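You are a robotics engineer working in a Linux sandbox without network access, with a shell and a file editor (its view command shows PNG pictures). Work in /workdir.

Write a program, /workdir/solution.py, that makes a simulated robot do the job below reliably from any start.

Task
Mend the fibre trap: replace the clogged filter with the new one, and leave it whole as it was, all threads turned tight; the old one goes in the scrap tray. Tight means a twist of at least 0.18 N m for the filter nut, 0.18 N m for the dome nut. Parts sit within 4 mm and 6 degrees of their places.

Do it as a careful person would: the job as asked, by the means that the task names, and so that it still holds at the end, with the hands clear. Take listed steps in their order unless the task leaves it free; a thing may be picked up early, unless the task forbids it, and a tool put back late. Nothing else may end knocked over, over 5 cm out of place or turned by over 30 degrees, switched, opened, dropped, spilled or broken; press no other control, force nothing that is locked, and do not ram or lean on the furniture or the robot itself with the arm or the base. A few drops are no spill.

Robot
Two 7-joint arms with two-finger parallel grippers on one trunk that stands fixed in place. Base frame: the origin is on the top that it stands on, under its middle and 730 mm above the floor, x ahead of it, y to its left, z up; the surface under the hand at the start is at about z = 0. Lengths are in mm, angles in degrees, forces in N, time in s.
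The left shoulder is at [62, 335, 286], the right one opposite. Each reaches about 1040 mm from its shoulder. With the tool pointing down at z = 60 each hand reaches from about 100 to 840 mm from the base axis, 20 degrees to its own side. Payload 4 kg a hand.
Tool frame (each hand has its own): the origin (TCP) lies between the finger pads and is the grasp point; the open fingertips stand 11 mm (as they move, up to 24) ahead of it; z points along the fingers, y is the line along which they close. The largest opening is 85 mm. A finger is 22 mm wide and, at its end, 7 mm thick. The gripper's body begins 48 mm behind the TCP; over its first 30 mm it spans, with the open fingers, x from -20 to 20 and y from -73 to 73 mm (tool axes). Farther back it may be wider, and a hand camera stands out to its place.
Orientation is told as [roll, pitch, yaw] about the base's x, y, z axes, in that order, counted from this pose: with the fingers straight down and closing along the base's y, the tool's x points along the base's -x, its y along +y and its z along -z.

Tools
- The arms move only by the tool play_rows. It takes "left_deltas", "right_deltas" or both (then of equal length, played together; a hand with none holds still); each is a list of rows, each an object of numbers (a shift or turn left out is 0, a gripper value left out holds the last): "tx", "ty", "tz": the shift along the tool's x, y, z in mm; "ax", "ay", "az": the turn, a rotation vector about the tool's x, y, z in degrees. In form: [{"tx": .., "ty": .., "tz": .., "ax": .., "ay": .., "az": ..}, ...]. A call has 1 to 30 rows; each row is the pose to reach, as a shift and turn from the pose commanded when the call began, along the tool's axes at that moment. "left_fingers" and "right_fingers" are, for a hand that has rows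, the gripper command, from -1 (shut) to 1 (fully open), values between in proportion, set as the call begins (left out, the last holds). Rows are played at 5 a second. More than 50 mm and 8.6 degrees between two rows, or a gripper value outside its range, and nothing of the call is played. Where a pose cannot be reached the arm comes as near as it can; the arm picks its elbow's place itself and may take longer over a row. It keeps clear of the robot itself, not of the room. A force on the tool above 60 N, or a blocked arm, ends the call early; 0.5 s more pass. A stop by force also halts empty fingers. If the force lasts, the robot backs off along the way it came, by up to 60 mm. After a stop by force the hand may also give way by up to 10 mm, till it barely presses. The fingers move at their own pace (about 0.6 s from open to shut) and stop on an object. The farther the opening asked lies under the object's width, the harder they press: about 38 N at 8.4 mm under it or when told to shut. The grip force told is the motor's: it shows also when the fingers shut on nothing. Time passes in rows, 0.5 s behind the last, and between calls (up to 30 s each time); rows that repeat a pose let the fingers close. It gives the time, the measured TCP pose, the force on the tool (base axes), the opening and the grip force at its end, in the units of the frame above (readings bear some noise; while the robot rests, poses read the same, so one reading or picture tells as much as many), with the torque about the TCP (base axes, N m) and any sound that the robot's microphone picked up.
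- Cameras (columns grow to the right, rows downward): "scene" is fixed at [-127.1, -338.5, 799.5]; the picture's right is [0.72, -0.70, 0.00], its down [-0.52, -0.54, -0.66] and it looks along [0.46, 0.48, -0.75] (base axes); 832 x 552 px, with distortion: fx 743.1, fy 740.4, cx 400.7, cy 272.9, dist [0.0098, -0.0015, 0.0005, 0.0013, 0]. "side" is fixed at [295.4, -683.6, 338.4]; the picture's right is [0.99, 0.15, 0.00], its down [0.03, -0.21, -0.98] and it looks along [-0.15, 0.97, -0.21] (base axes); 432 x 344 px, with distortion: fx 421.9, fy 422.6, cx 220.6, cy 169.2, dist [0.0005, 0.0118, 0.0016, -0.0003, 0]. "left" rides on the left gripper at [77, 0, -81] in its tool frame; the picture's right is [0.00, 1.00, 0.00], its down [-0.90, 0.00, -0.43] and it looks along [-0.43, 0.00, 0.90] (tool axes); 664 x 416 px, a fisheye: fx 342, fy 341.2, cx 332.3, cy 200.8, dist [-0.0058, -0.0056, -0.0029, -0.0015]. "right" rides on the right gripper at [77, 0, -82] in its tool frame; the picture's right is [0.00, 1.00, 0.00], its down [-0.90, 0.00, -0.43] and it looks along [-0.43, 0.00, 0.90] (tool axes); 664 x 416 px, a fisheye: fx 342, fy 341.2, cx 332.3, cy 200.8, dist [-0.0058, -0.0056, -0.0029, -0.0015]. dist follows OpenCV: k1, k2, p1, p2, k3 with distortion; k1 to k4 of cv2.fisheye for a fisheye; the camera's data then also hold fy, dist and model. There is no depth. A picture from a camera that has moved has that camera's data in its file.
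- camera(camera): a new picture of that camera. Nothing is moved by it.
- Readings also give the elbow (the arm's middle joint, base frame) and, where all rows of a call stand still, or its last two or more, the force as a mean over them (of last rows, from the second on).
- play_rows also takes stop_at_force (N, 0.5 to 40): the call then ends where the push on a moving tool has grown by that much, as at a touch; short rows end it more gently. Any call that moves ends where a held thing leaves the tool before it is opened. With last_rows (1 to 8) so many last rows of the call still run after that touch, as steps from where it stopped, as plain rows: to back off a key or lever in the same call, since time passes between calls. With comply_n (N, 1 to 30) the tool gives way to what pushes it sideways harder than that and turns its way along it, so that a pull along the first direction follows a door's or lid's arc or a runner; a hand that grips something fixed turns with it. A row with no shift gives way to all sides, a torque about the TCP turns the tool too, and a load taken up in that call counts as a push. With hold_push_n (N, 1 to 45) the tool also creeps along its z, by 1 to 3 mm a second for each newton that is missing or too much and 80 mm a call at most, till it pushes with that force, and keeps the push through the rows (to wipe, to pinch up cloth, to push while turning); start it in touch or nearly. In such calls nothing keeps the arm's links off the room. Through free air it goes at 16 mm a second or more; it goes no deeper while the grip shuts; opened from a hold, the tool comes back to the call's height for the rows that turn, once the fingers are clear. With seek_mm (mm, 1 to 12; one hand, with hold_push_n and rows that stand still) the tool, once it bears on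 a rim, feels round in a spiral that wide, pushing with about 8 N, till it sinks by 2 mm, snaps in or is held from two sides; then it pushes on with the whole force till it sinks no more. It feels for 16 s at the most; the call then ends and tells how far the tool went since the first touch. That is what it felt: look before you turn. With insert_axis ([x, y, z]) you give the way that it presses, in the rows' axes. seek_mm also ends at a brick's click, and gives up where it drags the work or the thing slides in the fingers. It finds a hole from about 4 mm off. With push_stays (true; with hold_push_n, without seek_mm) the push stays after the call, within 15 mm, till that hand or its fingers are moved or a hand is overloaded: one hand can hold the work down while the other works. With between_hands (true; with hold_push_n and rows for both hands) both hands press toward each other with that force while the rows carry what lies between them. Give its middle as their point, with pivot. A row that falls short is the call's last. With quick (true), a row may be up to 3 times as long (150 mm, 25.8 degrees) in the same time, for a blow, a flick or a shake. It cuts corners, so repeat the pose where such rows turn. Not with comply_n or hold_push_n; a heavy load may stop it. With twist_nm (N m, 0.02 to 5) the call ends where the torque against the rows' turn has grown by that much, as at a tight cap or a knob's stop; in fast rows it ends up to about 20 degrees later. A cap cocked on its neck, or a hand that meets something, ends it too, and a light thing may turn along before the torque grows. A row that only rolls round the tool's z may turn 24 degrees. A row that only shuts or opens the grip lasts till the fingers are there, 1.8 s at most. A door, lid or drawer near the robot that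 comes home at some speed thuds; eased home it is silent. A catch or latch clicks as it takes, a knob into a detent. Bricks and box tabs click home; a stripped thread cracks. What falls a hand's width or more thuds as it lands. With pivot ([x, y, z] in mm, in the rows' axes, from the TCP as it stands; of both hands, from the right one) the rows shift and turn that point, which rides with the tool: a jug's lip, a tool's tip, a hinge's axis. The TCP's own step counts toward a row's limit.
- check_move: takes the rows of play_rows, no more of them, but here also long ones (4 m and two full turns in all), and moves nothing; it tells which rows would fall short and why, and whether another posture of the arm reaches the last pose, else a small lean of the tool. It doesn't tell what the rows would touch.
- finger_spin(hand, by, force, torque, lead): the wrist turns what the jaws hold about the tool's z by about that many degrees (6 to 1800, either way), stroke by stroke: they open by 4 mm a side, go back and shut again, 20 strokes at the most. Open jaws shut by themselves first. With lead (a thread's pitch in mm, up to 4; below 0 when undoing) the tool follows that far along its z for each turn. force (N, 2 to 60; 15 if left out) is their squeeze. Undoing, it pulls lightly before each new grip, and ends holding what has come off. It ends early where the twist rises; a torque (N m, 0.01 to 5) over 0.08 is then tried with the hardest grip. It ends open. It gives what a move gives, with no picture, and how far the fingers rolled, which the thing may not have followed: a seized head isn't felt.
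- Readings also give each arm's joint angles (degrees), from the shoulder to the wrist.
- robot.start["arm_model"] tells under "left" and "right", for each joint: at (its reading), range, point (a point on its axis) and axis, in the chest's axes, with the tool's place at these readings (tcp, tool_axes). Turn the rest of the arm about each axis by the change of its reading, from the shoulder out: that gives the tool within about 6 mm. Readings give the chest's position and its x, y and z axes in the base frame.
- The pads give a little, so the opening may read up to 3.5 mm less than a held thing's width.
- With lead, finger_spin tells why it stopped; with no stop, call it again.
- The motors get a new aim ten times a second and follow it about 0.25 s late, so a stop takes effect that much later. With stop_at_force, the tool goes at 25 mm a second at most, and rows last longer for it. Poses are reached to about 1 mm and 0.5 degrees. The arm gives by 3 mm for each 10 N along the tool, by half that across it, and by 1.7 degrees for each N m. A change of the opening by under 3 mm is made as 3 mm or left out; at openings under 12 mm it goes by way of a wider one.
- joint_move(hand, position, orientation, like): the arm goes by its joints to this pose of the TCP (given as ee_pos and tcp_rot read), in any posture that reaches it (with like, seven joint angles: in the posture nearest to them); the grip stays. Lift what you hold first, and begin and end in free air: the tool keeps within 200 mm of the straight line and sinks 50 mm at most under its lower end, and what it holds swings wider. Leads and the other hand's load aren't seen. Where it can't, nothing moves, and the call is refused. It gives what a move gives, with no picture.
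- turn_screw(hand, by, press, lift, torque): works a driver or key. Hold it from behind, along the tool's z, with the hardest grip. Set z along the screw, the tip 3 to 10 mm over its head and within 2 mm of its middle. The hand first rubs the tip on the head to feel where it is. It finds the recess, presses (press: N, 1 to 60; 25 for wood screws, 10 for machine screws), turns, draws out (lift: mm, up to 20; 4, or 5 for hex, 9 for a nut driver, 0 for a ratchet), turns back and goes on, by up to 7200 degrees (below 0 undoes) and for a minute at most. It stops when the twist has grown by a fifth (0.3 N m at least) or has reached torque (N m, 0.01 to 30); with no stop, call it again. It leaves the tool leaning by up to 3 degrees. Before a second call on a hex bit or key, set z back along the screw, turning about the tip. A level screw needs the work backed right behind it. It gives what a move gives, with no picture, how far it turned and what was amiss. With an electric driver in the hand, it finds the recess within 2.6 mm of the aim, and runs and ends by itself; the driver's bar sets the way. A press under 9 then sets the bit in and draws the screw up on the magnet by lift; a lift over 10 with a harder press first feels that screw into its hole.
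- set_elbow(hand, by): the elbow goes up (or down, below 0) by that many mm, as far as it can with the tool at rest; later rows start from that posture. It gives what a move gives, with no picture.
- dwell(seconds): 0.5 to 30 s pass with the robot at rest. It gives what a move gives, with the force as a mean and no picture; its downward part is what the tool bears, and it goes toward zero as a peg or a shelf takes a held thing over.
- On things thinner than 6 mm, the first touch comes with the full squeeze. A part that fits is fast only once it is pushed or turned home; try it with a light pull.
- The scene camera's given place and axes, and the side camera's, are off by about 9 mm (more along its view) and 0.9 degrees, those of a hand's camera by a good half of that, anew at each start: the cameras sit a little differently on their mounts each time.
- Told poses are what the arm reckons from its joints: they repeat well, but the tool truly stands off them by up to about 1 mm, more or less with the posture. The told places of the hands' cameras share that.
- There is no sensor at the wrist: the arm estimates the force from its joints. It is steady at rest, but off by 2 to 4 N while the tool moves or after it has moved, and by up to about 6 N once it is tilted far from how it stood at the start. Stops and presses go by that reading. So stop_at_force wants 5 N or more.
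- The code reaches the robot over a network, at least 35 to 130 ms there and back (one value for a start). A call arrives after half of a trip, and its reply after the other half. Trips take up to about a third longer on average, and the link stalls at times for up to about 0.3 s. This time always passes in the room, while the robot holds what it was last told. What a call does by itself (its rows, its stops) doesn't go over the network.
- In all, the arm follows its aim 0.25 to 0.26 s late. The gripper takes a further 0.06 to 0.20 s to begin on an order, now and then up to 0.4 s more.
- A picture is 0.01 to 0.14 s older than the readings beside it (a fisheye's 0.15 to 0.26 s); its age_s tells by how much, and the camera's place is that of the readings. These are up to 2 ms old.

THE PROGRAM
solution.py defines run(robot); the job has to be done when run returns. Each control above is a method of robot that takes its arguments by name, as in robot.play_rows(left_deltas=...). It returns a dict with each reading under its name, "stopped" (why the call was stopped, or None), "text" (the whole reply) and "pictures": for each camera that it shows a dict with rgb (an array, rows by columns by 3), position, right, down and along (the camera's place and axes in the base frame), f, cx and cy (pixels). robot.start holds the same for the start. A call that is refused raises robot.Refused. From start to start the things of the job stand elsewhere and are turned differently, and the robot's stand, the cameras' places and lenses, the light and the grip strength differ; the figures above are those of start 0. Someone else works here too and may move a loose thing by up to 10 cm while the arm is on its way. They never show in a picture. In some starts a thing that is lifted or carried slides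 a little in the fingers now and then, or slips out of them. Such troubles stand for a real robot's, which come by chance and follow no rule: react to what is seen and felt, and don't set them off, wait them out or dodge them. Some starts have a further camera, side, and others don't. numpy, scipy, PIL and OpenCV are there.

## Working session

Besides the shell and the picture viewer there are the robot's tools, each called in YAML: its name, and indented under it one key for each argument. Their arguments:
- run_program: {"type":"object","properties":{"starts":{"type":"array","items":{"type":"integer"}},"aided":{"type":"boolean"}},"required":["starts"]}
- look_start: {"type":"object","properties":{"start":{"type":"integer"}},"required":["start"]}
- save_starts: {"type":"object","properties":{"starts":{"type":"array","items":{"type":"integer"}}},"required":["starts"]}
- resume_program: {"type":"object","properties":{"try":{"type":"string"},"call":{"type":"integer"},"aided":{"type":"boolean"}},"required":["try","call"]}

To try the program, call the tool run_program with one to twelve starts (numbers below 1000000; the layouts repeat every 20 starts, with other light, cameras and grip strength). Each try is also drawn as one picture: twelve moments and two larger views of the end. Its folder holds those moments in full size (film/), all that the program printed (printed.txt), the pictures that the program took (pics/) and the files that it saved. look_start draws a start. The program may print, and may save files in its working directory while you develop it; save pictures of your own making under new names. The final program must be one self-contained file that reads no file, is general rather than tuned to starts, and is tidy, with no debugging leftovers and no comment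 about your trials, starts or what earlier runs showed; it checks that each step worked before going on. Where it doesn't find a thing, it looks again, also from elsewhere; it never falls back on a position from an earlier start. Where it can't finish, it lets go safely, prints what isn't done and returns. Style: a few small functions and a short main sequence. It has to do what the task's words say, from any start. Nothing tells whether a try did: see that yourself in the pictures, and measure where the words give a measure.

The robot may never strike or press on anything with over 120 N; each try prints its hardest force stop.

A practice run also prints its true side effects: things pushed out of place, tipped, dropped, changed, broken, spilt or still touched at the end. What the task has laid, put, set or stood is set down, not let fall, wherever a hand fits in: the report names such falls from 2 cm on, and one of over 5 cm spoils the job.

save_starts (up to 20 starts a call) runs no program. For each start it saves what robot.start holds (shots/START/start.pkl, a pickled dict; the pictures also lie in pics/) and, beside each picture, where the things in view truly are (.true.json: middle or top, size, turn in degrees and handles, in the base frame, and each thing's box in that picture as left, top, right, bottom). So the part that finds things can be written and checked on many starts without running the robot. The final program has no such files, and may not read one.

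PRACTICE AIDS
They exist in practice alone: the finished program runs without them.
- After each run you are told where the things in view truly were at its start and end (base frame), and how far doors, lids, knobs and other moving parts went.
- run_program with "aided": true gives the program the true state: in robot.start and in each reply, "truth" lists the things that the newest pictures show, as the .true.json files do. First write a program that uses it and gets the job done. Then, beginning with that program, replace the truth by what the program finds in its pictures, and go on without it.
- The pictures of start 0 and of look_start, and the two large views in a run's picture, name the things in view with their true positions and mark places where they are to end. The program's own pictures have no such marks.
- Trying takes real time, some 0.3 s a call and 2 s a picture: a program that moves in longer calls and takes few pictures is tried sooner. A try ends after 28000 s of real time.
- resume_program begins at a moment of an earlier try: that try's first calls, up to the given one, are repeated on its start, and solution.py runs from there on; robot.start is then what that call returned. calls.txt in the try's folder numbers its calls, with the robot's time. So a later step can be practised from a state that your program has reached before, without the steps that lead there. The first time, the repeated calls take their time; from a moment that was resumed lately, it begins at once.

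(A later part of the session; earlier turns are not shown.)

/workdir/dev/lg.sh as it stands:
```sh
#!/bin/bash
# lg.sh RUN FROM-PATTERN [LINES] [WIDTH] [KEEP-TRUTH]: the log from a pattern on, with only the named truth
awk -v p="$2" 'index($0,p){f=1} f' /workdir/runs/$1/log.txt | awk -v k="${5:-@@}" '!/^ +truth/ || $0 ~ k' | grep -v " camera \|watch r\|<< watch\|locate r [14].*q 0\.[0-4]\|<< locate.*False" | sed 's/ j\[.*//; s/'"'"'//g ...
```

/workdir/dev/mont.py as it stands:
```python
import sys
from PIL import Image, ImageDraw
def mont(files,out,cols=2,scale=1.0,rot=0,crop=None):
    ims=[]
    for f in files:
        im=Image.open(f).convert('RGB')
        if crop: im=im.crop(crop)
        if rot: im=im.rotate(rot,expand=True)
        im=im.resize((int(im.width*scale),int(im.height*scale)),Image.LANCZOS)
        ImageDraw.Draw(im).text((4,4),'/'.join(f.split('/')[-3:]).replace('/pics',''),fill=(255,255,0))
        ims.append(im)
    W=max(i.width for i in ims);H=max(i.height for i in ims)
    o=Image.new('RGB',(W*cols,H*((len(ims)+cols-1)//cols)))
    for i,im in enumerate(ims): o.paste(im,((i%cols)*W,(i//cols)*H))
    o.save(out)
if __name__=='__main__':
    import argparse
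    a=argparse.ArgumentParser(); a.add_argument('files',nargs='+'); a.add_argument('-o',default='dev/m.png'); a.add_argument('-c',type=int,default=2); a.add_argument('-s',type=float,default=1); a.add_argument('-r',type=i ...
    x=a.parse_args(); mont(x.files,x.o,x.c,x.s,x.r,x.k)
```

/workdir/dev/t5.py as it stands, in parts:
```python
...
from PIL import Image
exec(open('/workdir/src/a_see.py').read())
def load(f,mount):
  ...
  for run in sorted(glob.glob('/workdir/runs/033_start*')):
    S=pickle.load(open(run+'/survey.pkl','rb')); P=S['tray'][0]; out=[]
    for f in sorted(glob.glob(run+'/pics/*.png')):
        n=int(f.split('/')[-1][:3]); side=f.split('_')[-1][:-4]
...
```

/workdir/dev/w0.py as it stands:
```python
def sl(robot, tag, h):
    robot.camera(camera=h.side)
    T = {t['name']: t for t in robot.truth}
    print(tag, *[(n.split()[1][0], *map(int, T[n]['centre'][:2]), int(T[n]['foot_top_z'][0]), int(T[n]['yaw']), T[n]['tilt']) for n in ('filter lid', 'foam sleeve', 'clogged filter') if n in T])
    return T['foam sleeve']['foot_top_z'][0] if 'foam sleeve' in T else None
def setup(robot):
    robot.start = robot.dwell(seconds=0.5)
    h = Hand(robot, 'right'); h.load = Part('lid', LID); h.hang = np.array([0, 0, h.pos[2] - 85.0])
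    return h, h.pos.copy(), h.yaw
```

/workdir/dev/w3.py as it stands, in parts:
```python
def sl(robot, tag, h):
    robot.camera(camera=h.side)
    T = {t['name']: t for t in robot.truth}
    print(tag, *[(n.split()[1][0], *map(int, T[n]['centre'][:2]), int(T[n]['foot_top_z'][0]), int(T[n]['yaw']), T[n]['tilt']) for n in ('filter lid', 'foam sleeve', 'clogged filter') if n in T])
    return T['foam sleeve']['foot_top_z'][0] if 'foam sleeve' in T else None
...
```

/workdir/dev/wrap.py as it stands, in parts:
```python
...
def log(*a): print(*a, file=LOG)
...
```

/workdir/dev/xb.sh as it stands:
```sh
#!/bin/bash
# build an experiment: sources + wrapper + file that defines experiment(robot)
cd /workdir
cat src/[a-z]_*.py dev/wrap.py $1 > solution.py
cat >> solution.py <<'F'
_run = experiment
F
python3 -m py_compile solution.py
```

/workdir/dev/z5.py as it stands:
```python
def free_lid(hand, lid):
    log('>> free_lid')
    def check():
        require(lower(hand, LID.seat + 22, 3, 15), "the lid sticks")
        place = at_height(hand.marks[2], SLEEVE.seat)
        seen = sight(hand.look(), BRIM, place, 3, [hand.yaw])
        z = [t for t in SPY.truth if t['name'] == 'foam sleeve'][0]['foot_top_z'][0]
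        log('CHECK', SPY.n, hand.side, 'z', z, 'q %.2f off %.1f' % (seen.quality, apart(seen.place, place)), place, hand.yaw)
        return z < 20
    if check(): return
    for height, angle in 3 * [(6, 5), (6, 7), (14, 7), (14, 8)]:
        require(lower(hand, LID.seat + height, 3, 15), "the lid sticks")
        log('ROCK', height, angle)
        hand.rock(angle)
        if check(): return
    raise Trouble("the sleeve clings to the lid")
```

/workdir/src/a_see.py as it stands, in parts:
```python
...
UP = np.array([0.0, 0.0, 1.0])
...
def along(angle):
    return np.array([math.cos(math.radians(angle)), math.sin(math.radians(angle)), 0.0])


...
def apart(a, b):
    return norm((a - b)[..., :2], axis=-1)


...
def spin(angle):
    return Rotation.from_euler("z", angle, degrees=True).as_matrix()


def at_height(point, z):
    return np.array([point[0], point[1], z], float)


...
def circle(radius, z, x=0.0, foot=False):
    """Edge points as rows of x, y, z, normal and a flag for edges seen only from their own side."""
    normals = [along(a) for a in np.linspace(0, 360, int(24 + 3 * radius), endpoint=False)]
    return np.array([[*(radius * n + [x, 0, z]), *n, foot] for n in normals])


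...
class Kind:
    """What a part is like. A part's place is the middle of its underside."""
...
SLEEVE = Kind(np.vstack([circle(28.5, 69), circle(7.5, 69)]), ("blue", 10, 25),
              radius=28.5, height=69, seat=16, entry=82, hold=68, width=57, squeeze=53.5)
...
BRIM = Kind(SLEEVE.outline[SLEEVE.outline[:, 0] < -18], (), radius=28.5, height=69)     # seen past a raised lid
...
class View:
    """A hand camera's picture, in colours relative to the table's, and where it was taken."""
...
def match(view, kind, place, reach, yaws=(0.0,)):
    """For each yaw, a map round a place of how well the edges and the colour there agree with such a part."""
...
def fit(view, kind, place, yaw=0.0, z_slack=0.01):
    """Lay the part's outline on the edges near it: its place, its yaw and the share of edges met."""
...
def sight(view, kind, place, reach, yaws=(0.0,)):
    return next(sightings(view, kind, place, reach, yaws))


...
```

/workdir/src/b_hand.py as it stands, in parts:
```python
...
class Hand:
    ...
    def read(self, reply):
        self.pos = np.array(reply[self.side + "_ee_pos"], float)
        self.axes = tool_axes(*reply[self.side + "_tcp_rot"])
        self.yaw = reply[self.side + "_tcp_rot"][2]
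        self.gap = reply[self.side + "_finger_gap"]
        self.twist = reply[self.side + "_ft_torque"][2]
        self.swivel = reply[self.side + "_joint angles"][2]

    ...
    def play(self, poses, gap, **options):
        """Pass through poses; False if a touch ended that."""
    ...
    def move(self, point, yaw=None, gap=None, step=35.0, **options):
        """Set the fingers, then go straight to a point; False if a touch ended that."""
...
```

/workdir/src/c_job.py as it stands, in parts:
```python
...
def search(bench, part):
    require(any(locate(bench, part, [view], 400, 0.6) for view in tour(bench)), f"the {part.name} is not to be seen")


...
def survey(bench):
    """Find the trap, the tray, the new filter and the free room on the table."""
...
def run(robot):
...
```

```bash
cd /workdir && dev/lg.sh 038_start64 ">> set_down . right @509" 900 150 "foam|filter lid" | grep -v "^see\|^load\|^<<" | sed -n '22,75p' | cut -c1-130
```

```text
truth foam sleeve [309,129,151] yaw -90.0 tilt 0 [117,186]
truth filter lid [310,129,192] yaw -90.0 tilt 0 [186,199]
truth foam sleeve [310,129,151] yaw -90.0 tilt 0 [117,186]
#521 t1132.7 R 1x[0.9,-0.2,0,0.1]  -> [309.7,129,214.7] [-0.1,-0.1,-89.8] F[-0.4,-0.5,0.7] gap 24.0/34.7
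#522 t1133.5 R 1x[1,-0.2,0,0.1]  -> [309.5,131,214.5] [-0.1,-0.1,-90.2] F[0.9,-0.7,-1.1] gap 24.0/34.9
truth foam sleeve [309,130,151] yaw -90.0 tilt 0 [117,186]
#523 t1138.0 R 20x[0,0,97.4,0] {saf: 10} -> [309.5,130.4,117.7] [-0.1,-0.1,-90.3] F[-0.8,-0.9,-2] gap 24.0/34.6
truth foam sleeve [309,130,54] yaw -90.0 tilt 0 [20,89]
truth filter lid [310,130,95] yaw -90.0 tilt 0 [88,102]
#524 t1140.0 R 14x[1.6,0.1,68.3,0] {saf: 10} -> [310,132.3,97.9] [-0.1,-0.1,-90.3] F[0.3,-1.4,0.3] gap 24.0/34.8
| stopped in row 7 (right hand): force; 
truth foam sleeve [310,132,34] yaw -90.0 tilt 0 [0,69]
truth filter lid [310,132,75] yaw -90.0 tilt 0 [69,82]
#525 t1141.3 R 20x[0.1,0.1,30,-0] {saf: 7} -> [309.9,132.2,97.9] [-0.1,-0.1,-90.3] F[0.3,-0.3,-0.1] gap 24.0/35.1
| stopped in row 4 (right hand): force; 
!! set_down something is in the way @527
!! recover something is in the way @527
>> recover . @527
#528 t1146.1 R 15x[-0.1,-0.1,-56,-0] {saf: 15} -> [309.2,132.9,154] [-0.1,-0.1,-90.3] F[1.1,0.5,-1.2] gap 24.0/34.9
truth foam sleeve [309,132,91] yaw -90.0 tilt 0 [56,125]
truth filter lid [309,133,131] yaw -90.0 tilt 0 [125,138]
>> set_down . right @528
truth foam sleeve [309,132,90] yaw -90.0 tilt 0 [56,125]
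truth filter lid [309,132,131] yaw -90.0 tilt 0 [125,138]
#530 t1148.0 R 6x[0,0,-191,0]  -> [309.4,131.9,344.7] [-0.1,-0.1,-90.2] F[-1.2,-1.3,-2] gap 24.0/34.8
truth foam sleeve [309,132,282] yaw -90.0 tilt 0 [247,316]
truth filter lid [310,132,322] yaw -90.0 tilt 0 [316,329]
#531 t1149.5 R 5x[-152.3,-71,-0.3,0]  -> [237.8,-19.9,344.6] [0,0,-90.3] F[-0.6,-0.2,-1.2] gap 24.0/34.6
truth foam sleeve [238,-20,281] yaw -90.0 tilt 0 [247,316]
truth filter lid [238,-20,322] yaw -90.0 tilt 0 [316,329]
#532 t1150.5 R 2x[0,0,0,-15.3]  -> [237.7,-19.8,345.1] [-0.1,-0.1,-74.9] F[-0.6,-1.3,-1.4] gap 24.0/34.5
truth foam sleeve [237,-20,282] yaw -75.0 tilt 0 [247,316]
truth filter lid [238,-20,323] yaw -75.0 tilt 0 [316,329]
#533 t1151.8 R 4x[0,0,129.6,0]  -> [237.4,-19.7,215] [0,-0.1,-75] F[-0.2,-0.8,-2.7] gap 24.0/35.2
truth foam sleeve [237,-20,152] yaw -75.0 tilt 0 [117,186]
truth filter lid [238,-20,192] yaw -75.0 tilt 0 [186,199]
#534 t1153.5 R 5x[166.5,-4.4,0,0]  -> [190,140,215.4] [-0.1,-0.1,-75.1] F[0.3,-1.2,-0.4] gap 24.0/35.1
truth foam sleeve [190,140,152] yaw -75.0 tilt 0 [117,187]
truth filter lid [190,140,193] yaw -75.0 tilt 0 [186,200]
#535 t1154.3 R 1x[0,0,0.4,0]  -> [190.1,139.6,215.5] [-0.1,-0.1,-75.1] F[0.3,-1.1,-0.8] gap 24.0/34.8
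truth foam sleeve [190,139,152] yaw -75.0 tilt 0 [118,187]
truth filter lid [190,139,193] yaw -75.0 tilt 0 [186,200]
#540 t1157.3 R 1x[0.4,-0.1,0,-0.1]  -> [190.2,139.6,215.4] [-0.1,-0.1,-75.1] F[0.4,-0.9,-0.6] gap 24.0/34.4
#541 t1158.0 R 1x[0.4,-0.2,0,-0.1]  -> [189.5,140.8,215.4] [-0.1,-0.1,-75.1] F[0.6,-0.9,-1] gap 24.0/35.0
truth foam sleeve [189,140,152] yaw -75.0 tilt 0 [117,187]
truth filter lid [189,140,193] yaw -75.0 tilt 0 [186,200]
#542 t1158.8 R 1x[-0.4,0,0,-0.1]  -> [189.6,140.6,215.2] [-0.1,-0.1,-74.6] F[-0.2,0.1,-0.7] gap 24.0/34.8
truth foam sleeve [189,140,152] yaw -74.0 tilt 0 [117,186]
truth filter lid [190,140,193] yaw -74.0 tilt 0 [186,199]
#543 t1159.5 R 1x[-0.2,-0,0,0.2]  -> [190.1,139.5,214.9] [-0.1,-0.1,-75.1] F[-0.8,0.6,-0.2] gap 24.0/34.9
#544 t1160.3 R 1x[0.5,-0.1,0,-0.1]  -> [189.4,140.8,215.1] [-0.1,-0.1,-75.1] F[-0.8,0.9,-0.8] gap 24.0/35.0
#545 t1161.0 R 1x[-0.4,0.1,0,-0.1]  -> [189.5,140.6,215] [-0.1,-0.1,-75.1] F[-0.8,0.7,-1] gap 24.0/34.8
#546 t1161.8 R 1x[-0.2,0.1,0,-0.1]  -> [190,139.7,214.8] [-0.1,-0.1,-75.1] F[-0.3,0.8,-1] gap 24.0/35.5
#547 t1162.5 R 1x[0.4,-0.1,0,-0.1]  -> [190,139.8,214.8] [-0.1,-0.1,-74.6] F[-1,0.2,-1.7] gap 24.0/34.4
```

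```bash
cd /workdir && python3 - <<'F'
import re
last=None; n=0; lid=None
for l in open('runs/038_start64/log.txt'):
    m=re.match(r'#(\d+)',l)
    if m: n=int(m[1])
    if n<487: continue
    m=re.search(r'truth (foam sleeve|filter lid) \[(.*?)\] yaw (\S+) tilt (\d+) \[(.*?)\]',l)
    if not m: continue
    c=[float(v) for v in m[2].split(',')]
    if m[1]=='foam sleeve': sl=(c,int(m[4]))
    else:
        k=(round((c[2]-sl[0][2])/4), sl[1]>2)
        if k!=last: print(n,'lid',c,m[4],'sleeve',sl); last=k
print('last', n, sl)
F
tail -5 runs/038_start64/printed.txt | cut -c1-200
```

```text
487 lid [238.0, -20.0, 91.0] 0 sleeve ([237.0, -20.0, 50.0], 0)
572 lid [197.0, 312.0, 104.0] 3 sleeve ([199.0, 311.0, 63.0], 3)
590 lid [151.0, 231.0, 77.0] 1 sleeve ([151.0, 231.0, 36.0], 1)
638 lid [110.0, -71.0, 194.0] 0 sleeve ([130.0, -81.0, 29.0], 90)
651 lid [109.0, -71.0, 96.0] 0 sleeve ([130.0, -81.0, 29.0], 90)
652 lid [110.0, -71.0, 59.0] 1 sleeve ([130.0, -81.0, 26.0], 90)
653 lid [110.0, -71.0, 51.0] 1 sleeve ([129.0, -81.0, 22.0], 90)
656 lid [110.0, -71.0, 127.0] 0 sleeve ([129.0, -82.0, 28.0], 90)
657 lid [109.0, -72.0, 132.0] 0 sleeve ([129.0, -82.0, 28.0], 90)
659 lid [110.0, -73.0, 324.0] 0 sleeve ([129.0, -82.0, 28.0], 90)
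662 lid [238.0, -19.0, 194.0] 0 sleeve ([129.0, -82.0, 28.0], 90)
671 lid [120.0, 31.0, 96.0] 0 sleeve ([129.0, -82.0, 28.0], 90)
672 lid [120.0, 31.0, 27.0] 0 sleeve ([129.0, -82.0, 28.0], 90)
673 lid [120.0, 31.0, 6.0] 0 sleeve ([129.0, -82.0, 28.0], 90)
674 lid [120.0, 31.0, 7.0] 0 sleeve ([129.0, -82.0, 28.0], 90)
last 682 ([129.0, -82.0, 28.0], 90)
recover: something is in the way
recover: something is in the way
recover: something is in the way
Not done: remove the lid, remove the sleeve, scrap the clogged filter, refit the new filter, refit the sleeve, refit the lid, refit the filter nut, refit the dome, refit the right dome nut, refit the 
calls 682 t 1365.2 cpu 50
```

```bash
cd /workdir && dev/lg.sh 038_start64 "#630 " 40 140 "foam" | grep -v "^see\|^load\|^<<" | head -26
```

```text
(no output)
```

```bash
cd /workdir && dev/lg.sh 038_start64 "!! set_down something is in the way @631" 60 140 "foam" | grep -v "^see\|^load\|^<<" | head -22
```

```text
!! set_down something is in the way @631
!! recover something is in the way @631
>> recover . @631
#632 t1286.9 R 15x[0.2,0.2,-57.2,-0] {saf: 15} -> [300,-169.6,154] [-0.1,-0.2,-105.4] F[0.5,-1.2,-1.1] gap 24.0/34.5
truth foam sleeve [299,-170,92] yaw -105.0 tilt 0 [57,127]
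>> set_down . right @632
#634 t1288.8 R 6x[0,0,-191,0]  -> [299.8,-168.9,345.1] [0,-0.1,-105.4] F[-0.5,-0.9,-2.4] gap 24.0/33.8
truth foam sleeve [299,-169,283] yaw -105.0 tilt 0 [248,318]
#635 t1290.7 R 5x[127.1,-99.5,0.1,0]  -> [238,-19.5,344.6] [-0.1,-0.2,-105.3] F[0.8,-1.9,0.3] gap 24.0/34.3
truth foam sleeve [237,-20,282] yaw -105.0 tilt 0 [248,317]
#636 t1294.2 R 15x[0,0,0,119.6]  -> [238,-20.4,345.2] [0,-0.1,135.2] F[-1.5,-0.6,-1.9] gap 24.0/34.8
truth foam sleeve [238,-20,283] yaw 135.0 tilt 0 [248,318]
#637 t1295.7 R 4x[0,0,129.6,0]  -> [237.6,-20.3,215.3] [0,-0.1,135.4] F[-0.8,0.3,-1.1] gap 24.0/34.7
truth foam sleeve [238,-20,153] yaw 136.0 tilt 0 [118,188]
#638 t1297.2 R 4x[-55.1,125.4,0.3,0]  -> [110.1,-71.1,215.5] [0.1,-0.1,135.4] F[0.8,-0.3,0.2] gap 24.0/34.7
truth foam sleeve [130,-81,29] yaw 123.0 tilt 90 [-7,64]
#639 t1298.0 R 1x[-0.9,-0.7,0.5,0]  -> [110.4,-69.3,215.3] [0.1,-0.1,135.4] F[1.4,-0.1,0.4] gap 24.0/35.1
#644 t1305.2 R 1x[0.5,0.4,0,0.2]  -> [110,-69.7,215.3] [0.1,-0.1,134.9] F[-0.1,-0.7,-0.8] gap 24.0/34.8
#645 t1305.9 R 1x[0.5,0.4,0,-0.1]  -> [110.6,-70.5,215.2] [0,-0.1,134.9] F[0.4,-1.4,0] gap 24.0/34.9
#646 t1306.7 R 1x[-0.1,0.3,0,-0.1]  -> [109.6,-71.1,215.1] [0,-0.1,134.9] F[-0.5,-2.2,0.4] gap 24.0/34.8
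#647 t1307.4 R 1x[0,-0.4,0,-0.1]  -> [110.7,-70.7,215.1] [0.1,-0.1,134.9] F[-0.8,-1.6,-0.4] gap 24.0/34.6
#648 t1308.1 R 1x[-0.2,0.2,0,-0.1]  -> [110.6,-70.7,215.1] [0.1,-0.1,134.9] F[-0.8,-1.8,-0.4] gap 24.0/34.7
```

```bash
cd /workdir && cat dev/w0.py > dev/w4.py; cat >> dev/w4.py <<'F'
def experiment(robot):
    h, p, y = setup(robot); A0 = h.aim_axes
    def tilt(ax, deg, dz):
        R = Rotation.from_rotvec(deg * along(ax), degrees=True).as_matrix()
        c = at_height(p, 87.0)
        return (c + dz * UP + R @ (p - c), R @ A0)
    H = 20
    h.move(p + H*UP, step=3); sl(robot, 'up', h)
    for deg in (9, 13, 17, 21):
        for ax in (y, y + 180):
            h.play([tilt(ax, d, H) for d in np.linspace(0, deg, 5)[1:]], None)
            r = robot.dwell(seconds=0.5)
            z = sl(robot, 'tilt %d %d F%s T%s g%s' % (ax, deg, r['right_force'], r['right_ft_torque'][:2], r['right_finger_gap']), h)
            h.play([tilt(ax, d, H) for d in np.linspace(deg, 0, 4)[1:]], None)
            z = sl(robot, '  back', h)
            if z is not None and z < 19: return
F
dev/xb.sh dev/w4.py
```

```text
(no output)
```

resume_program:
  try: "038_start68"
  call: 503
  aided: true

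```text
start 68: the program ran to its end; ended at 1126 s after 28 calls; force stops 0; side effects: ft disc is still touched; picture: runs/042_start68/film.png
truly, at the start (base frame, mm): new filter middle [74.0, -227.0, 34.0], turned -127.0 degrees; foam sleeve middle [287.0, -70.0, 51.0], turned -90.0 degrees; filter lid middle [287.0, -70.0, 92.0], turned -90.0 degrees; trap dome middle [287.0, -70.0, 106.0], turned -90.0 degrees; filter nut middle [287.0, -70.0, 105.0], turned -90.0 degrees; dome nut middle [287.0, 18.0, 63.0], turned -90.0 degrees; dome nut middle [287.0, -158.0, 63.0], turned -90.0 degrees; scrap tray top [296.0, 233.0, 4.0], turned -86.0 degrees; fibre trap leaflet middle [551.0, -107.0, 133.0], turned -92.0 degrees; scrap tray middle [296.0, 233.0, 15.0], turned -86.0 degrees; clamp bar middle [297.0, -427.0, 21.0], turned 0.0 degrees
truly, at the end (base frame, mm): new filter middle [74.0, -227.0, 34.0], turned -127.0 degrees; foam sleeve middle [288.0, -70.0, 51.0], turned -92.0 degrees; filter lid middle [287.0, -69.0, 111.0], turned -91.0 degrees; trap dome middle [149.0, 130.0, 56.0], turned -90.0 degrees; filter nut middle [239.0, -252.0, 7.0], turned -37.0 degrees; dome nut middle [350.0, 110.0, 7.0], turned -6.0 degrees; dome nut middle [130.0, -139.0, 7.0], turned -88.0 degrees; scrap tray top [296.0, 233.0, 4.0], turned -86.0 degrees; fibre trap leaflet middle [551.0, -107.0, 133.0], turned -92.0 degrees; scrap tray middle [296.0, 233.0, 15.0], turned -86.0 degrees; clamp bar middle [297.0, -427.0, 21.0], turned 0.0 degrees; clamp bar middle [297.0, -475.0, 21.0], turned 0.0 degrees; strip holder middle [297.0, -493.0, 9.0], turned -90.0 degrees
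up ('l', 287, -70, 105, -90, 0) ('s', 287, -70, 36, -90, 0)
tilt -89 9 F[2.7, 0.1, 2.1] T[-0.03, 0.57] g24.4 ('l', 286, -70, 103, -90, 4) ('s', 288, -70, 34, -90, 3)
  back ('l', 288, -70, 103, -91, 3) ('s', 286, -70, 35, -91, 3)
tilt 90 9 F[0.2, 1.2, 0.7] T[-0.1, -0.31] g24.0 ('l', 288, -70, 102, -91, 5) ('s', 286, -70, 33, -91, 2)
  back ('l', 287, -70, 102, -91, 3) ('s', 288, -70, 33, -91, 3)
tilt -89 13 F[0.4, 0.8, 1.0] T[0.05, -0.03] g24.0 ('l', 286, -69, 99, -91, 10) ('s', 289, -69, 30, -91, 1)
  back ('l', 287, -69, 103, -91, 3) ('s', 285, -69, 34, -91, 2)
tilt 90 13 F[0.5, 0.5, 0.6] T[-0.09, -0.13] g24.0 ('l', 288, -70, 97, -91, 15) ('s', 285, -70, 28, -91, 1)
  back ('l', 287, -69, 103, -91, 2) ('s', 288, -70, 31, -91, 3)
tilt -89 17 F[1.9, 0.3, 1.5] T[0.02, 0.19] g24.0 ('l', 286, -70, 96, -91, 15) ('s', 288, -70, 16, -92, 0)
  back ('l', 287, -69, 103, -91, 2) ('s', 288, -70, 16, -92, 0)
calls 28 t 1126.2 cpu 1
```

```bash
cd /workdir && cat dev/t5.py | head -30; cat > dev/t6.py <<'F'
import re, sys, json, pickle, glob
exec(open('src/a_see.py').read())
from PIL import Image
def load(png, mount):
    d = json.load(open(png[:-4] + '.json')); d['rgb'] = np.array(Image.open(png).convert('RGB')); return View(d, mount)
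FOOT = circle(28.5, 0, foot=True)
BOTH = Kind(np.vstack([BRIM.outline, FOOT[FOOT[:, 0] < -18]]), (), radius=28.5, height=69)
ONLY = Kind(FOOT[FOOT[:, 0] < -18], (), radius=28.5, height=69)
for r in sorted(glob.glob('runs/038_*')):
    S = pickle.load(open(r + '/survey.pkl', 'rb')); L = open(r + '/log.txt').read()
    part = L[L.index('>> free_lid'):]
    rows = [(int(m[1]), m[2], float(m[3]), '+22') for m in re.finditer(r'CHECK (\d+) (\w+) z (\S+)', part)]
    yaw = float(re.search(r'CHECK.*\] (\S+)', part)[1])
    m = re.search(r'>> lift (\w+) lid.*?#(\d+) camera', part, re.S)
    if m and part.index(m[0]) < (part + 'STEP').index('STEP'): rows.append((int(m[2]), m[1], 16, '+37'))
    pics = sorted(glob.glob(r + '/pics/*.png'), key=lambda p: int(p.split('/')[-1].split('_')[0]))
    pics = [p for p in pics if '/000_' not in p]
    cams = [int(x) for x in re.findall(r'#(\d+) camera', L)]
    for n, side, z, tag in rows[:2] + rows[2:][-3:]:
        k = side == 'right'; v = load(pics[cams.index(n)], S['mounts'][k]); place = at_height(S['marks'][k][2], 16)
        out = []
        for K in (BRIM, ONLY, BOTH):
            s = sight(v, K, place, 4, [yaw]); out.append('%.2f/%.1f' % (s.quality, apart(s.place, place)))
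        print(r[-2:], tag, int(z), *out)
F
python3 dev/t6.py
```

```text
import sys,json,pickle,glob,re
import numpy as np
from PIL import Image
exec(open('/workdir/src/a_see.py').read())
def load(f,mount):
    d=json.load(open(f.replace('.png','.json'))); d['rgb']=np.array(Image.open(f).convert('RGB')); return View(d,mount)
if __name__=='__main__':
  for run in sorted(glob.glob('/workdir/runs/033_start*')):
    S=pickle.load(open(run+'/survey.pkl','rb')); P=S['tray'][0]; out=[]
    for f in sorted(glob.glob(run+'/pics/*.png')):
        n=int(f.split('/')[-1][:3]); side=f.split('_')[-1][:-4]
        if side not in('left','right') or n==0: continue
        v=load(f,S['mounts'][side=='right'])
        if n<62 and v.eye[2]>380 or n>62 and apart(v.eye,P)<110 and v.eye[2]>280:
            s=list(sightings(v,TRAY,at_height(S['centre'],0) if n<62 else P,400 if n<62 else 115,np.arange(-90,90,10.),1))[0]
            out.append('%.2f%s'%(s.quality,'' if apart(s.place,P)<5 else '!%d'%apart(s.place,P)))
    print(run[-2:],' '.join(out[:24]))
60 +22 38 0.35/3.7 0.47/4.3 0.25/3.6
60 +22 36 0.22/3.1 0.82/3.8 0.46/3.8
60 +22 16 0.55/2.1 0.83/1.0 0.65/1.6
60 +37 16 0.48/4.7 0.81/1.3 0.54/1.1
61 +22 38 0.39/4.4 0.34/4.3 0.27/4.4
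61 +22 16 0.81/0.9 0.89/0.6 0.83/0.8
61 +37 16 0.50/2.8 0.89/0.6 0.65/1.1
62 +22 38 0.39/4.1 0.62/6.2 0.22/2.7
62 +22 16 0.76/1.4 0.76/0.5 0.75/0.9
62 +37 16 0.43/1.7 0.81/1.1 0.58/1.7
63 +22 16 0.68/0.6 0.91/0.4 0.72/0.3
63 +37 16 0.61/1.2 0.91/0.4 0.72/0.8
64 +22 38 0.24/4.9 0.44/5.5 0.24/4.1
65 +22 38 0.42/5.3 0.50/4.8 0.28/4.8
65 +22 37 0.17/3.1 0.82/4.0 0.42/4.0
65 +22 35 0.17/3.4 0.81/3.6 0.45/3.6
65 +22 16 0.65/1.1 0.80/0.2 0.69/0.4
65 +37 16 0.39/1.2 0.83/0.8 0.59/0.7
66 +22 16 0.73/1.0 0.79/0.6 0.73/0.6
66 +37 16 0.42/3.1 0.87/0.4 0.66/0.4
68 +22 38 0.16/4.1 0.68/6.0 0.34/6.2
68 +22 36 0.14/3.5 0.82/3.1 0.42/3.0
68 +22 37 0.13/4.2 0.84/3.8 0.44/3.8
68 +22 37 0.14/3.6 0.79/4.0 0.44/3.9
68 +22 36 0.14/3.2 0.83/4.0 0.44/3.9
69 +22 16 0.85/1.2 0.87/0.7 0.85/1.1
69 +37 16 0.72/1.3 0.85/0.4 0.78/0.7
71 +22 38 0.45/5.1 0.34/4.6 0.25/3.6
71 +22 16 0.71/1.3 0.83/1.1 0.76/1.3
71 +37 16 0.45/4.8 0.82/1.3 0.59/0.9
73 +22 16 0.73/1.0 0.80/0.6 0.73/0.7
73 +37 16 0.38/0.9 0.78/0.2 0.56/0.5
79 +22 38 0.46/4.1 0.74/6.4 0.37/6.4
79 +22 16 0.68/1.6 0.87/0.9 0.77/1.1
79 +37 16 0.58/1.8 0.85/0.6 0.66/0.6
```

```bash
cd /workdir && for r in 61 63; do dev/lg.sh 038_start$r "STEP remove sleeve" 70 140 "foam" | grep -v "^see\|^<<" | awk '/gap: 53.5/{f=1} f' | head -24; done;  dev/lg.sh 038_start63 "STEP refit sleeve" 90 140 "foam" | grep -v "^see\|^<<" | tail -42 | head -22
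```

```text
#524 t1186.1 L 2x[0,0,0,0] {gap: 53.5} -> [237.5,-20.4,84.3] [0.3,-0.1,90.2] F[-0.1,0.4,-0.5] gap 56.7/12.9
truth foam sleeve [238,-20,51] yaw -90.0 tilt 1 [16,86]
>> lift left sleeve @524
#525 t1190.6 L 19x[0,0,-76,0] {saf: 15} -> [236.9,-19.9,160.1] [0.3,0,90.2] F[0.6,-0.3,-1.9] gap 56.7/12.6
truth foam sleeve [237,-19,126] yaw -90.0 tilt 1 [92,161]
load sleeve hang [-0.55  0.2  68.3 ] skew -90.20 share 0.77 gap 56.7 err [-0.66 -0.23  0.5 ] tyaw -90.0 tilt 1
>> set_down . left @527
#529 t1193.2 L 2x[0,0,-54.9,0]  -> [236.9,-20,215.7] [0.3,0,90.2] F[1.4,-0.8,-0.1] gap 56.7/13.0
truth foam sleeve [237,-19,182] yaw -90.0 tilt 1 [147,217]
#530 t1196.2 L 12x[0,0,0,-89.8]  -> [236.8,-20.4,214.8] [0.2,0,-180] F[0.4,-0.7,-0.9] gap 56.7/13.1
truth foam sleeve [237,-20,181] yaw 0.0 tilt 1 [146,216]
#531 t1198.8 L 6x[-86.9,169.9,0.7,0]  -> [151,-189.4,215.1] [0,0.1,-180] F[1.2,-1,-0.4] gap 56.7/12.8
truth foam sleeve [151,-189,182] yaw 0.0 tilt 1 [147,217]
#532 t1199.7 L 1x[-1,0.5,0.1,0]  -> [149.5,-190.6,215.1] [0,0.1,180] F[2.2,-0.7,-1] gap 56.7/12.8
truth foam sleeve [149,-190,182] yaw 0.0 tilt 1 [147,217]
truth foam sleeve [150,-190,182] yaw 0.0 tilt 1 [147,217]
load sleeve hang [-0.68  0.19 68.3 ] skew -90.20 share 0.70 gap 56.7 err [-0.96 -0.69 -0.2 ] tyaw 0.0 tilt 1
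#537 t1203.3 L 1x[0.6,-0.5,0,0]  -> [149.7,-190.5,215.1] [0,0.1,180] F[1.6,-1,-0.8] gap 56.7/12.9
#538 t1204.8 L 1x[0.5,-0.5,0,-0]  -> [150.4,-189.8,214] [-0.1,0.1,180] F[1.1,-0.4,-0.9] gap 56.7/12.6
truth foam sleeve [150,-190,180] yaw 0.0 tilt 1 [145,216]
#539 t1209.6 L 20x[0,0,96.7,0] {saf: 10} -> [150.7,-189.5,117.5] [-0.1,0.1,180] F[0.8,-0.8,-0.3] gap 56.7/12.7
truth foam sleeve [150,-190,84] yaw 0.0 tilt 1 [49,119]
#540 t1211.5 L 6x[0.4,-0.6,28.2,0] {saf: 10} -> [150.3,-189.3,88.9] [-0.1,0.1,180] F[0.6,-1.7,-0.7] gap 56.7/13.1
truth foam sleeve [150,-189,55] yaw 0.0 tilt 1 [20,90]
#517 t1209.3 R 2x[0,0,0,0] {gap: 53.5} -> [288,-70,84.1] [0,0.2,-90.1] F[2.7,1.1,0.6] gap 56.8/12.7
truth foam sleeve [289,-70,51] yaw -88.0 tilt 0 [16,85]
>> lift right sleeve @517
#518 t1214.0 R 20x[0,0,-76,0] {saf: 15} -> [287.7,-70.3,160.2] [0.1,0.2,-90.1] F[3.3,-0.1,-2] gap 56.8/12.8
truth foam sleeve [289,-70,127] yaw -88.0 tilt 0 [92,161]
truth foam sleeve [288,-70,126] yaw -88.0 tilt 0 [92,161]
load sleeve hang [ 1.03  1.28 68.1 ] skew 90.10 share 0.73 gap 56.8 err [ 1.    0.75 -0.3 ] tyaw -88.0 tilt 0
>> set_down . right @520
#522 t1217.2 R 2x[0,0,-54.8,0]  -> [287.5,-70.5,215.1] [-0.2,0,-89.7] F[3.9,-0.1,-0.3] gap 56.8/12.4
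truth foam sleeve [288,-70,182] yaw -88.0 tilt 0 [147,216]
#523 t1219.0 R 6x[0,0,0,-44.9]  -> [287.6,-70.2,214.8] [0,-0.1,-45.1] F[2.1,0.8,0.4] gap 56.8/13.0
truth foam sleeve [288,-70,181] yaw -43.0 tilt 0 [147,216]
#524 t1221.1 R 7x[-213.8,-111.3,0.1,0]  -> [359.6,-300.9,214.1] [0,0,-45.1] F[2.4,3.3,0.4] gap 56.8/12.9
truth foam sleeve [360,-301,181] yaw -43.0 tilt 0 [146,216]
#525 t1221.9 R 1x[0.1,0.6,-0.9,0]  -> [360.6,-299.6,216] [-0.1,-0.1,-45] F[1.6,1.8,-0.4] gap 56.8/13.2
truth foam sleeve [360,-300,182] yaw -43.0 tilt 0 [148,217]
load sleeve hang [ 0.41  0.94 68.11] skew 90.10 share 0.71 gap 56.8 err [ 0.98  1.19 -0.11] tyaw -43.0 tilt 0
#530 t1225.4 R 1x[-0.2,-1.1,0,0]  -> [359.5,-300.2,215.8] [0,-0.1,-45] F[2.3,1.5,0.2] gap 56.8/12.7
truth foam sleeve [360,-301,182] yaw -43.0 tilt 0 [148,217]
#531 t1226.2 R 1x[-0.5,-0.4,0,0]  -> [360.1,-301.2,216] [-0.1,-0.1,-45] F[1.6,1.5,0.9] gap 56.8/13.0
#532 t1227.1 R 1x[0.2,-0.2,0,0]  -> [360.1,-301.1,215.9] [-0.1,-0.1,-45] F[1.6,1.6,0.9] gap 56.8/12.6
#533 t1227.9 R 1x[0.2,-0.2,0,0]  -> [360.1,-301.1,215.9] [-0.1,-0.1,-45] F[1.6,1.6,0.9] gap 56.8/13.0
#534 t1228.7 R 1x[0.2,-0.2,0,0]  -> [358.9,-300.8,215.9] [-0.1,-0.1,-45] F[2.4,1.3,1.2] gap 56.8/12.9
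truth foam sleeve [359,-301,182] yaw -43.0 tilt 0 [148,217]
>> insert . right @712
truth foam sleeve [288,-70,181] yaw -88.0 tilt 0 [147,216]
load sleeve hang [ 0.8   1.48 68.8 ] skew 44.90 share 0.55 gap 53.5 err [ 0.95  1.02 -0.31] tyaw -88.0 tilt 0
#715 t1480.8 R 1x[-0.8,-1,0,0.1]  -> [286.3,-70,215.4] [-0.1,0.1,-89.7] F[2.2,0.9,0.4] gap 53.5/1.3
truth foam sleeve [287,-70,181] yaw -88.0 tilt 0 [147,216]
#716 t1481.7 R 1x[-0.7,-0.2,0,0.1]  -> [286,-71.2,215.2] [-0.1,0.1,-90.2] F[2.5,0.2,-0.3] gap 53.5/0.9
truth foam sleeve [287,-71,181] yaw -88.0 tilt 0 [146,216]
#717 t1482.5 R 1x[0,-0.1,0,-0.2]  -> [286,-71.1,215.3] [-0.1,0.1,-90.2] F[2.5,0.2,-0.3] gap 53.5/0.8
#718 t1483.3 R 1x[-0,-0.1,0,-0.2]  -> [286.1,-71.1,215.3] [-0.1,0.1,-89.7] F[3.1,0.6,-0.4] gap 53.5/0.8
#719 t1486.3 R 12x[0,0,58.5,0] {saf: 10} -> [286.1,-70.9,155.7] [-0.1,0,-89.7] F[3,1,2] gap 53.5/1.2
truth foam sleeve [287,-71,122] yaw -88.0 tilt 0 [87,156]
load sleeve hang [ 0.54  1.6  68.8 ] skew 44.90 share 0.54 gap 53.5 err [ 0.68  0.87 -0.71] tyaw -88.0 tilt 0
#722 t1488.5 R 1x[-0.1,-0.2,0,0]  -> [286.2,-70.8,156] [-0.1,0.1,-89.7] F[3,1,2.1] gap 53.5/0.9
#723 t1489.3 R 1x[-0.1,-0.2,0,0]  -> [285.4,-71.7,156.1] [-0.1,0.1,-89.7] F[3.2,0.5,0.8] gap 53.5/1.5
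truth foam sleeve [286,-71,122] yaw -88.0 tilt 0 [87,157]
#724 t1490.2 R 1x[0.5,0.2,0,0]  -> [285.5,-70.9,156.2] [-0.1,0,-89.7] F[2.9,0.9,-0.3] gap 53.5/1.2
truth foam sleeve [286,-70,122] yaw -88.0 tilt 0 [87,157]
#725 t1492.3 R 20x[0,0,29.8,0] {saf: 7} -> [285.4,-70.9,144.5] [-0.1,0.1,-89.7] F[2.3,2.8,0.5] gap 54.1/2.3
| stopped in row 9 (right hand): the held thing left the tool; 
truth foam sleeve [286,-71,112] yaw -88.0 tilt 1 [76,147]
!! insert it slipped out of the fingers @725
!! refit it slipped out of the fingers @725
```

```bash
cd /workdir && for r in 60 62 63 65 66 69 71 73 79; do echo "## $r"; dev/lg.sh 038_start$r "STEP refit sleeve" 130 125 "foam" | awk '/>> insert/{f=1} /STEP refit lid|>> recover/{if(f)exit} f' | grep -v "^see\|^<<\|1x\[" | awk '/^load/{l=$0} /saf: 7|seek/{if(l)print l; l=""; g=1} g' | head -6; done
```

```text
## 60
load sleeve hang [-3.62 -1.09 72.85] skew 165.00 share 0.60 gap 54.0 err [-1.59 -4.46 -3.96] tyaw -90.0 tilt 0
#723 t1416.1 R 20x[0,0,29.9,0] {saf: 7} -> [235.5,34.4,146.3] [0.1,0.2,-89.9] F[-1.1,2.5,4.5] gap 54.0/2.4
| stopped in row 11 (right hand): the held thing left the tool; 
truth foam sleeve [237,35,116] yaw -90.0 tilt 4 [79,153]
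!! insert it slipped out of the fingers @723
!! refit it slipped out of the fingers @723
## 62
load sleeve hang [ 0.15 -0.14 68.6 ] skew 165.10 share 0.59 gap 52.9 err [ 0.04 -0.27 -0.  ] tyaw -141.0 tilt 0
#693 t1427.6 L 20x[0,0,30,0] {saf: 7} -> [236.6,30.5,145.9] [-0.1,0,90.4] F[-1.3,1.7,0.5] gap 53.2/2.7
| stopped in row 8 (left hand): the held thing left the tool; 
truth foam sleeve [237,30,115] yaw -139.0 tilt 3 [79,151]
!! insert it slipped out of the fingers @693
!! refit it slipped out of the fingers @693
## 63
load sleeve hang [ 0.54  1.6  68.8 ] skew 44.90 share 0.54 gap 53.5 err [ 0.68  0.87 -0.71] tyaw -88.0 tilt 0
#725 t1492.3 R 20x[0,0,29.8,0] {saf: 7} -> [285.4,-70.9,144.5] [-0.1,0.1,-89.7] F[2.3,2.8,0.5] gap 54.1/2.3
| stopped in row 9 (right hand): the held thing left the tool; 
truth foam sleeve [286,-71,112] yaw -88.0 tilt 1 [76,147]
!! insert it slipped out of the fingers @725
!! refit it slipped out of the fingers @725
## 65
load sleeve hang [ 0.98 -0.77 67.9 ] skew 120.30 share 0.52 gap 54.0 err [-1.05  0.3   0.5 ] tyaw -87.0 tilt 0
#766 t1465.9 R 20x[0,0,29.6,0] {saf: 7} -> [236.4,29.8,135.3] [0.1,0.1,-90.1] F[1.5,-0.4,1.4] gap 53.5/1.7
| stopped in row 15 (right hand): the held thing left the tool; 
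truth foam sleeve [237,30,102] yaw -87.0 tilt 1 [67,137]
!! insert it slipped out of the fingers @766
!! refit it slipped out of the fingers @766
## 66
load sleeve hang [-0.25  0.36 67.8 ] skew 179.80 share 0.58 gap 53.9 err [ 0.1  -0.34  0.  ] tyaw -90.0 tilt 0
#706 t1406.7 L 20x[0,0,29.9,0] {saf: 7} -> [237.3,-70,126.1] [0.3,-0.1,89.7] F[-0.5,2,0] gap 53.9/1.7
truth foam sleeve [237,-70,91] yaw -90.0 tilt 1 [56,127]
#707 t1411.8 L 20x[0,0.1,30.2,0] {saf: 7} -> [237.3,-70.2,95.3] [0.3,-0.2,89.7] F[-0.6,1.3,0.6] gap 56.8/14.3
truth foam sleeve [237,-70,60] yaw -90.0 tilt 1 [25,95]
#708 t1414.5 L 10x[-0.2,0.1,14.4,0] {saf: 7} -> [237.3,-70,85.7] [0.3,-0.2,89.7] F[1.2,1.6,1.6] gap 56.8/14.0
## 69
load sleeve hang [-0.15 -0.2  83.57] skew -179.90 share 0.67 gap 54.4 err [ 0.41 -0.3  -0.27] tyaw -105.0 tilt 0
#683 t1388.5 L 20x[0,0,29.8,0] {saf: 7} -> [237.4,30.1,140.6] [0.2,0,90.2] F[-1,-2.2,-1] gap 54.4/2.5
truth foam sleeve [237,30,89] yaw -105.0 tilt 0 [54,123]
#684 t1393.1 L 20x[0.2,0,29.3,0] {saf: 7} -> [236.9,29.6,112.3] [0.2,0,90.1] F[-1.2,-1,-1.7] gap 53.6/0.0
truth foam sleeve [238,30,51] yaw -106.0 tilt 0 [16,85]
#685 t1395.3 L 10x[-0.3,-0.5,15.9,0] {saf: 7} -> [237.9,29.3,104.2] [0.3,0.1,90.1] F[-2.6,-0.1,-1.6] gap 53.6/0.5
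## 71
load sleeve hang [-4.15  0.13 72.58] skew -134.60 share 0.64 gap 53.6 err [-0.2   3.65 -4.08] tyaw -89.0 tilt 0
#697 t1414.4 L 20x[0,0,29.4,0] {saf: 7} -> [336.5,26.6,144.8] [-0.2,-0.1,89.8] F[-0.9,-0.2,1.2] gap 53.9/1.3
| stopped in row 8 (left hand): the held thing left the tool; 
truth foam sleeve [337,27,113] yaw -89.0 tilt 6 [75,151]
!! insert it slipped out of the fingers @697
!! refit it slipped out of the fingers @697
## 73
load sleeve hang [ 1.48 -0.49 68.8 ] skew 14.60 share 0.60 gap 54.1 err [-0.11 -2.38  1.3 ] tyaw -87.0 tilt 0
#721 t1417.2 L 20x[0,0,30,0] {saf: 7} -> [236.2,31.6,126.9] [0,0,89.6] F[-0.4,0,1.3] gap 54.1/1.5
| stopped in row 20 (left hand): the held thing left the tool; 
truth foam sleeve [236,32,92] yaw -88.0 tilt 2 [56,127]
!! insert it slipped out of the fingers @721
!! refit it slipped out of the fingers @721
## 79
load sleeve hang [-4.06  0.15 72.05] skew -134.90 share 0.63 gap 54.0 err [-0.42  2.74 -4.73] tyaw -91.0 tilt 0
#722 t1397.3 L 20x[0,0,29.5,0] {saf: 7} -> [336.4,76.2,130.9] [0,-0.3,89.6] F[3.1,-1.7,-0.8] gap 54.0/0.9
truth foam sleeve [337,77,100] yaw -91.0 tilt 7 [62,138]
#723 t1399.1 L 20x[0.5,-0.5,29.9,0] {saf: 7} -> [337.1,75.4,119.4] [0,-0.2,89.5] F[2,-1.8,0.2] gap 54.0/0.0
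| stopped in row 8 (left hand): the held thing left the tool; 
truth foam sleeve [338,79,51] yaw -92.0 tilt 0 [16,85]
```

```bash
cd /workdir && python3 - <<'F'
import re,glob,subprocess
def pic(r,n):
    L=open(f'runs/{r}/log.txt').read()
    pics=[p for p in sorted(glob.glob(f'runs/{r}/pics/*.png'),key=lambda p:int(p.split('/')[-1].split('_')[0])) if '/000_' not in p]
    cams=[int(x) for x in re.findall(r'#(\d+) camera',L)]
    k=min(range(len(cams)),key=lambda i:abs(cams[i]-n)); return pics[k]
fs=[pic('038_start61',n) for n in (527,666,681)]
subprocess.run(['python3','dev/mont.py',*fs,'-c','3','-s','1.6','-k','180','130','490','416'])
F
```

```text
(no output)
```

View /workdir/dev/m.png

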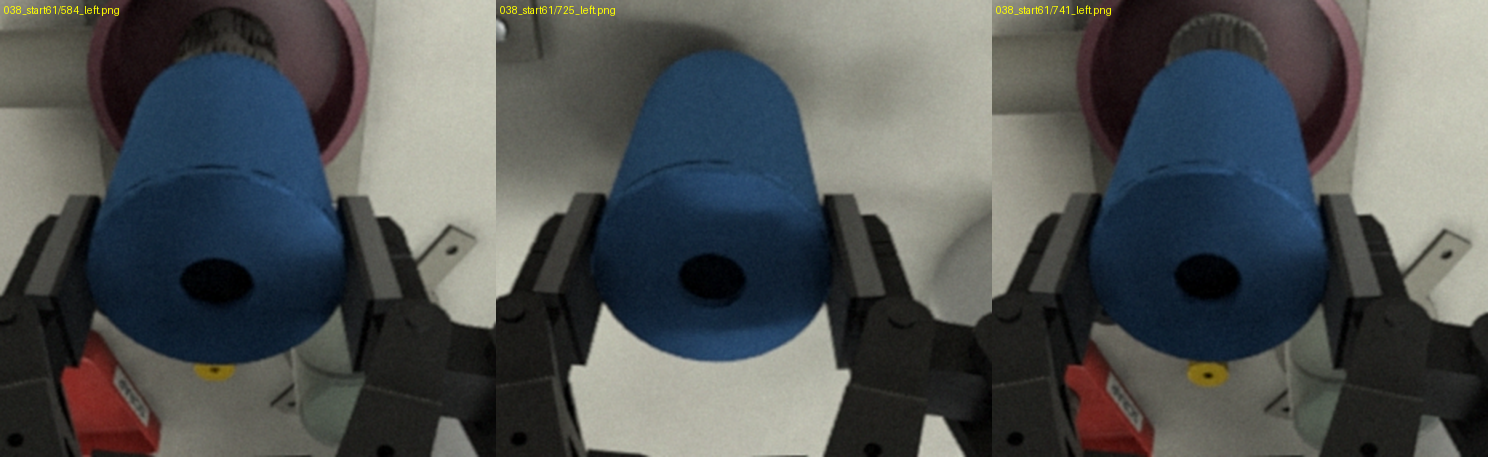

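```bash
cd /workdir && cat > dev/t7.py <<'F'
import re, sys, json, pickle, glob
from dataclasses import replace
exec(open('src/a_see.py').read())
from PIL import Image
def load(png, mount):
    d = json.load(open(png[:-4] + '.json')); d['rgb'] = np.array(Image.open(png).convert('RGB')); return View(d, mount)
FOOT = circle(28.5, 0, foot=True); FOOT = FOOT[FOOT[:, 0] < -18]
for r in sorted(glob.glob('runs/038_*')):
    S = pickle.load(open(r + '/survey.pkl', 'rb')); L = open(r + '/log.txt').read()
    pics = [p for p in sorted(glob.glob(r + '/pics/*.png'), key=lambda p: int(p.split('/')[-1].split('_')[0])) if '/000_' not in p]
    k = -1; out = []; T = None
    for l in L.split('\n'):
        m = re.match(r'#\d+ t\S+ ([LR]) .*-> (\[.*?\]) (\[.*?\]).* gap (\S+)/', l)
        if m: side, pos, yaw, gap = m[1], np.array(eval(m[2])), eval(m[3])[2], float(m[4])
        if re.match(r'#\d+ camera', l): k += 1
        m = re.search(r'truth foam sleeve (\[.*?\]) yaw \S+ tilt (\d+)', l)
        if m: T = np.array(eval(m[1])) - [0, 0, 34.5]; tilt = int(m[2])
        if l.startswith('   load sleeve') and len(out) < 7:
            v = load(pics[k], S['mounts'][side == 'R']); s = gap / 57
            K = replace(SLEEVE, outline=np.vstack([SLEEVE.outline, FOOT]) * [s ** -0.35, s, 1, 1, 1, 1, 1])
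            seen = max((sight(v, K, pos - (68 + d) * UP, 8, [yaw]) for d in range(-4, 25, 4)), key=lambda s: s.quality)
            p, y, q = fit(v, K, seen.place, yaw, 3.0)
            e = (p - T) @ spin(yaw)
            out.append('%.0f q%.2f %.1f %.1f %.1f%s' % (gap, seen.quality, *e, ' t%d' % tilt if tilt else ''))
    print(r[-2:], ' | '.join(out))
F
python3 dev/t7.py
```

```text
60 57 q0.63 0.2 -1.8 -0.6 | 57 q0.72 2.2 -0.2 -1.3 | 54 q0.73 3.6 -0.1 -1.6 | 54 q0.64 1.6 -1.5 -1.7 | 54 q0.66 1.6 -1.5 -1.6 | 54 q0.58 -6.2 -0.3 1.6 t5 | 54 q0.73 1.8 -0.2 -2.0
61 57 q0.76 -0.0 0.4 -0.3 t1 | 57 q0.72 1.6 0.5 -1.1 t1 | 52 q0.69 2.3 -0.1 -1.7 | 52 q0.71 1.3 0.3 -2.1 | 52 q0.71 0.7 0.8 -1.1 | 52 q0.67 3.3 0.8 -3.3 t2 | 52 q0.69 0.0 0.4 -0.6
62 56 q0.77 -0.3 -0.1 -0.2 | 56 q0.75 0.0 -0.8 -0.5 t1 | 53 q0.70 0.4 0.0 -1.6 | 53 q0.71 1.0 -0.8 -1.8 | 53 q0.69 0.9 0.0 -1.8 | 53 q0.61 0.2 -0.1 -0.1 t3 | 52 q0.71 0.8 0.3 -1.7
63 57 q0.71 -0.4 1.0 0.0 | 57 q0.71 0.9 1.3 -0.2 | 54 q0.73 0.9 0.6 -1.5 | 54 q0.72 0.9 0.8 -1.7 | 54 q0.68 0.3 0.5 -1.3 | 54 q0.65 1.6 0.6 -1.5 t1 | 54 q0.71 1.1 0.8 -1.4
64 
65 57 q0.67 0.0 -0.4 -0.8 t1 | 57 q0.66 1.5 0.5 -1.6 t1 | 54 q0.67 1.2 -0.2 -1.1 | 54 q0.69 0.2 -0.8 -1.8 | 54 q0.72 0.9 -0.8 -1.3 | 54 q0.65 1.6 -0.3 -2.2 t1 | 54 q0.67 1.5 -0.5 -1.4
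66 57 q0.77 -0.3 0.9 0.3 t1 | 57 q0.76 -0.0 -0.4 -0.9 t1 | 54 q0.73 0.3 0.1 -1.6 | 54 q0.73 0.6 0.4 -1.4 | 54 q0.79 0.6 -0.6 -0.7
68 
69 57 q0.71 0.2 -0.3 -0.9 | 57 q0.78 0.3 0.2 -1.0 | 54 q0.71 0.6 -0.6 -0.7 | 54 q0.63 0.1 0.5 0.1 | 54 q0.70 -0.1 -0.6 0.3
71 57 q0.74 0.7 0.3 -0.5 | 57 q0.75 0.8 0.2 -1.2 t1 | 54 q0.65 1.7 -0.8 -2.3 | 54 q0.65 -1.0 0.2 0.8 | 54 q0.64 1.4 0.4 -2.0 | 54 q0.57 5.4 -0.9 -5.4 t6 | 54 q0.69 1.9 -1.0 -1.5
73 57 q0.73 0.0 0.5 -0.6 t1 | 57 q0.81 -0.2 -0.0 -1.1 t1 | 54 q0.75 -0.0 -0.6 -1.9 | 54 q0.73 1.2 -0.3 -1.3 | 54 q0.77 0.4 0.4 -0.9 | 54 q0.71 0.1 -1.1 -0.4 t2 | 52 q0.76 0.7 -0.6 -2.2
79 57 q0.72 -0.0 0.3 -1.2 | 57 q0.68 0.9 -0.4 -1.4 t1 | 54 q0.72 2.2 -0.1 -2.2 | 54 q0.74 2.1 -0.2 -2.4 | 54 q0.73 1.1 0.2 -2.1
```

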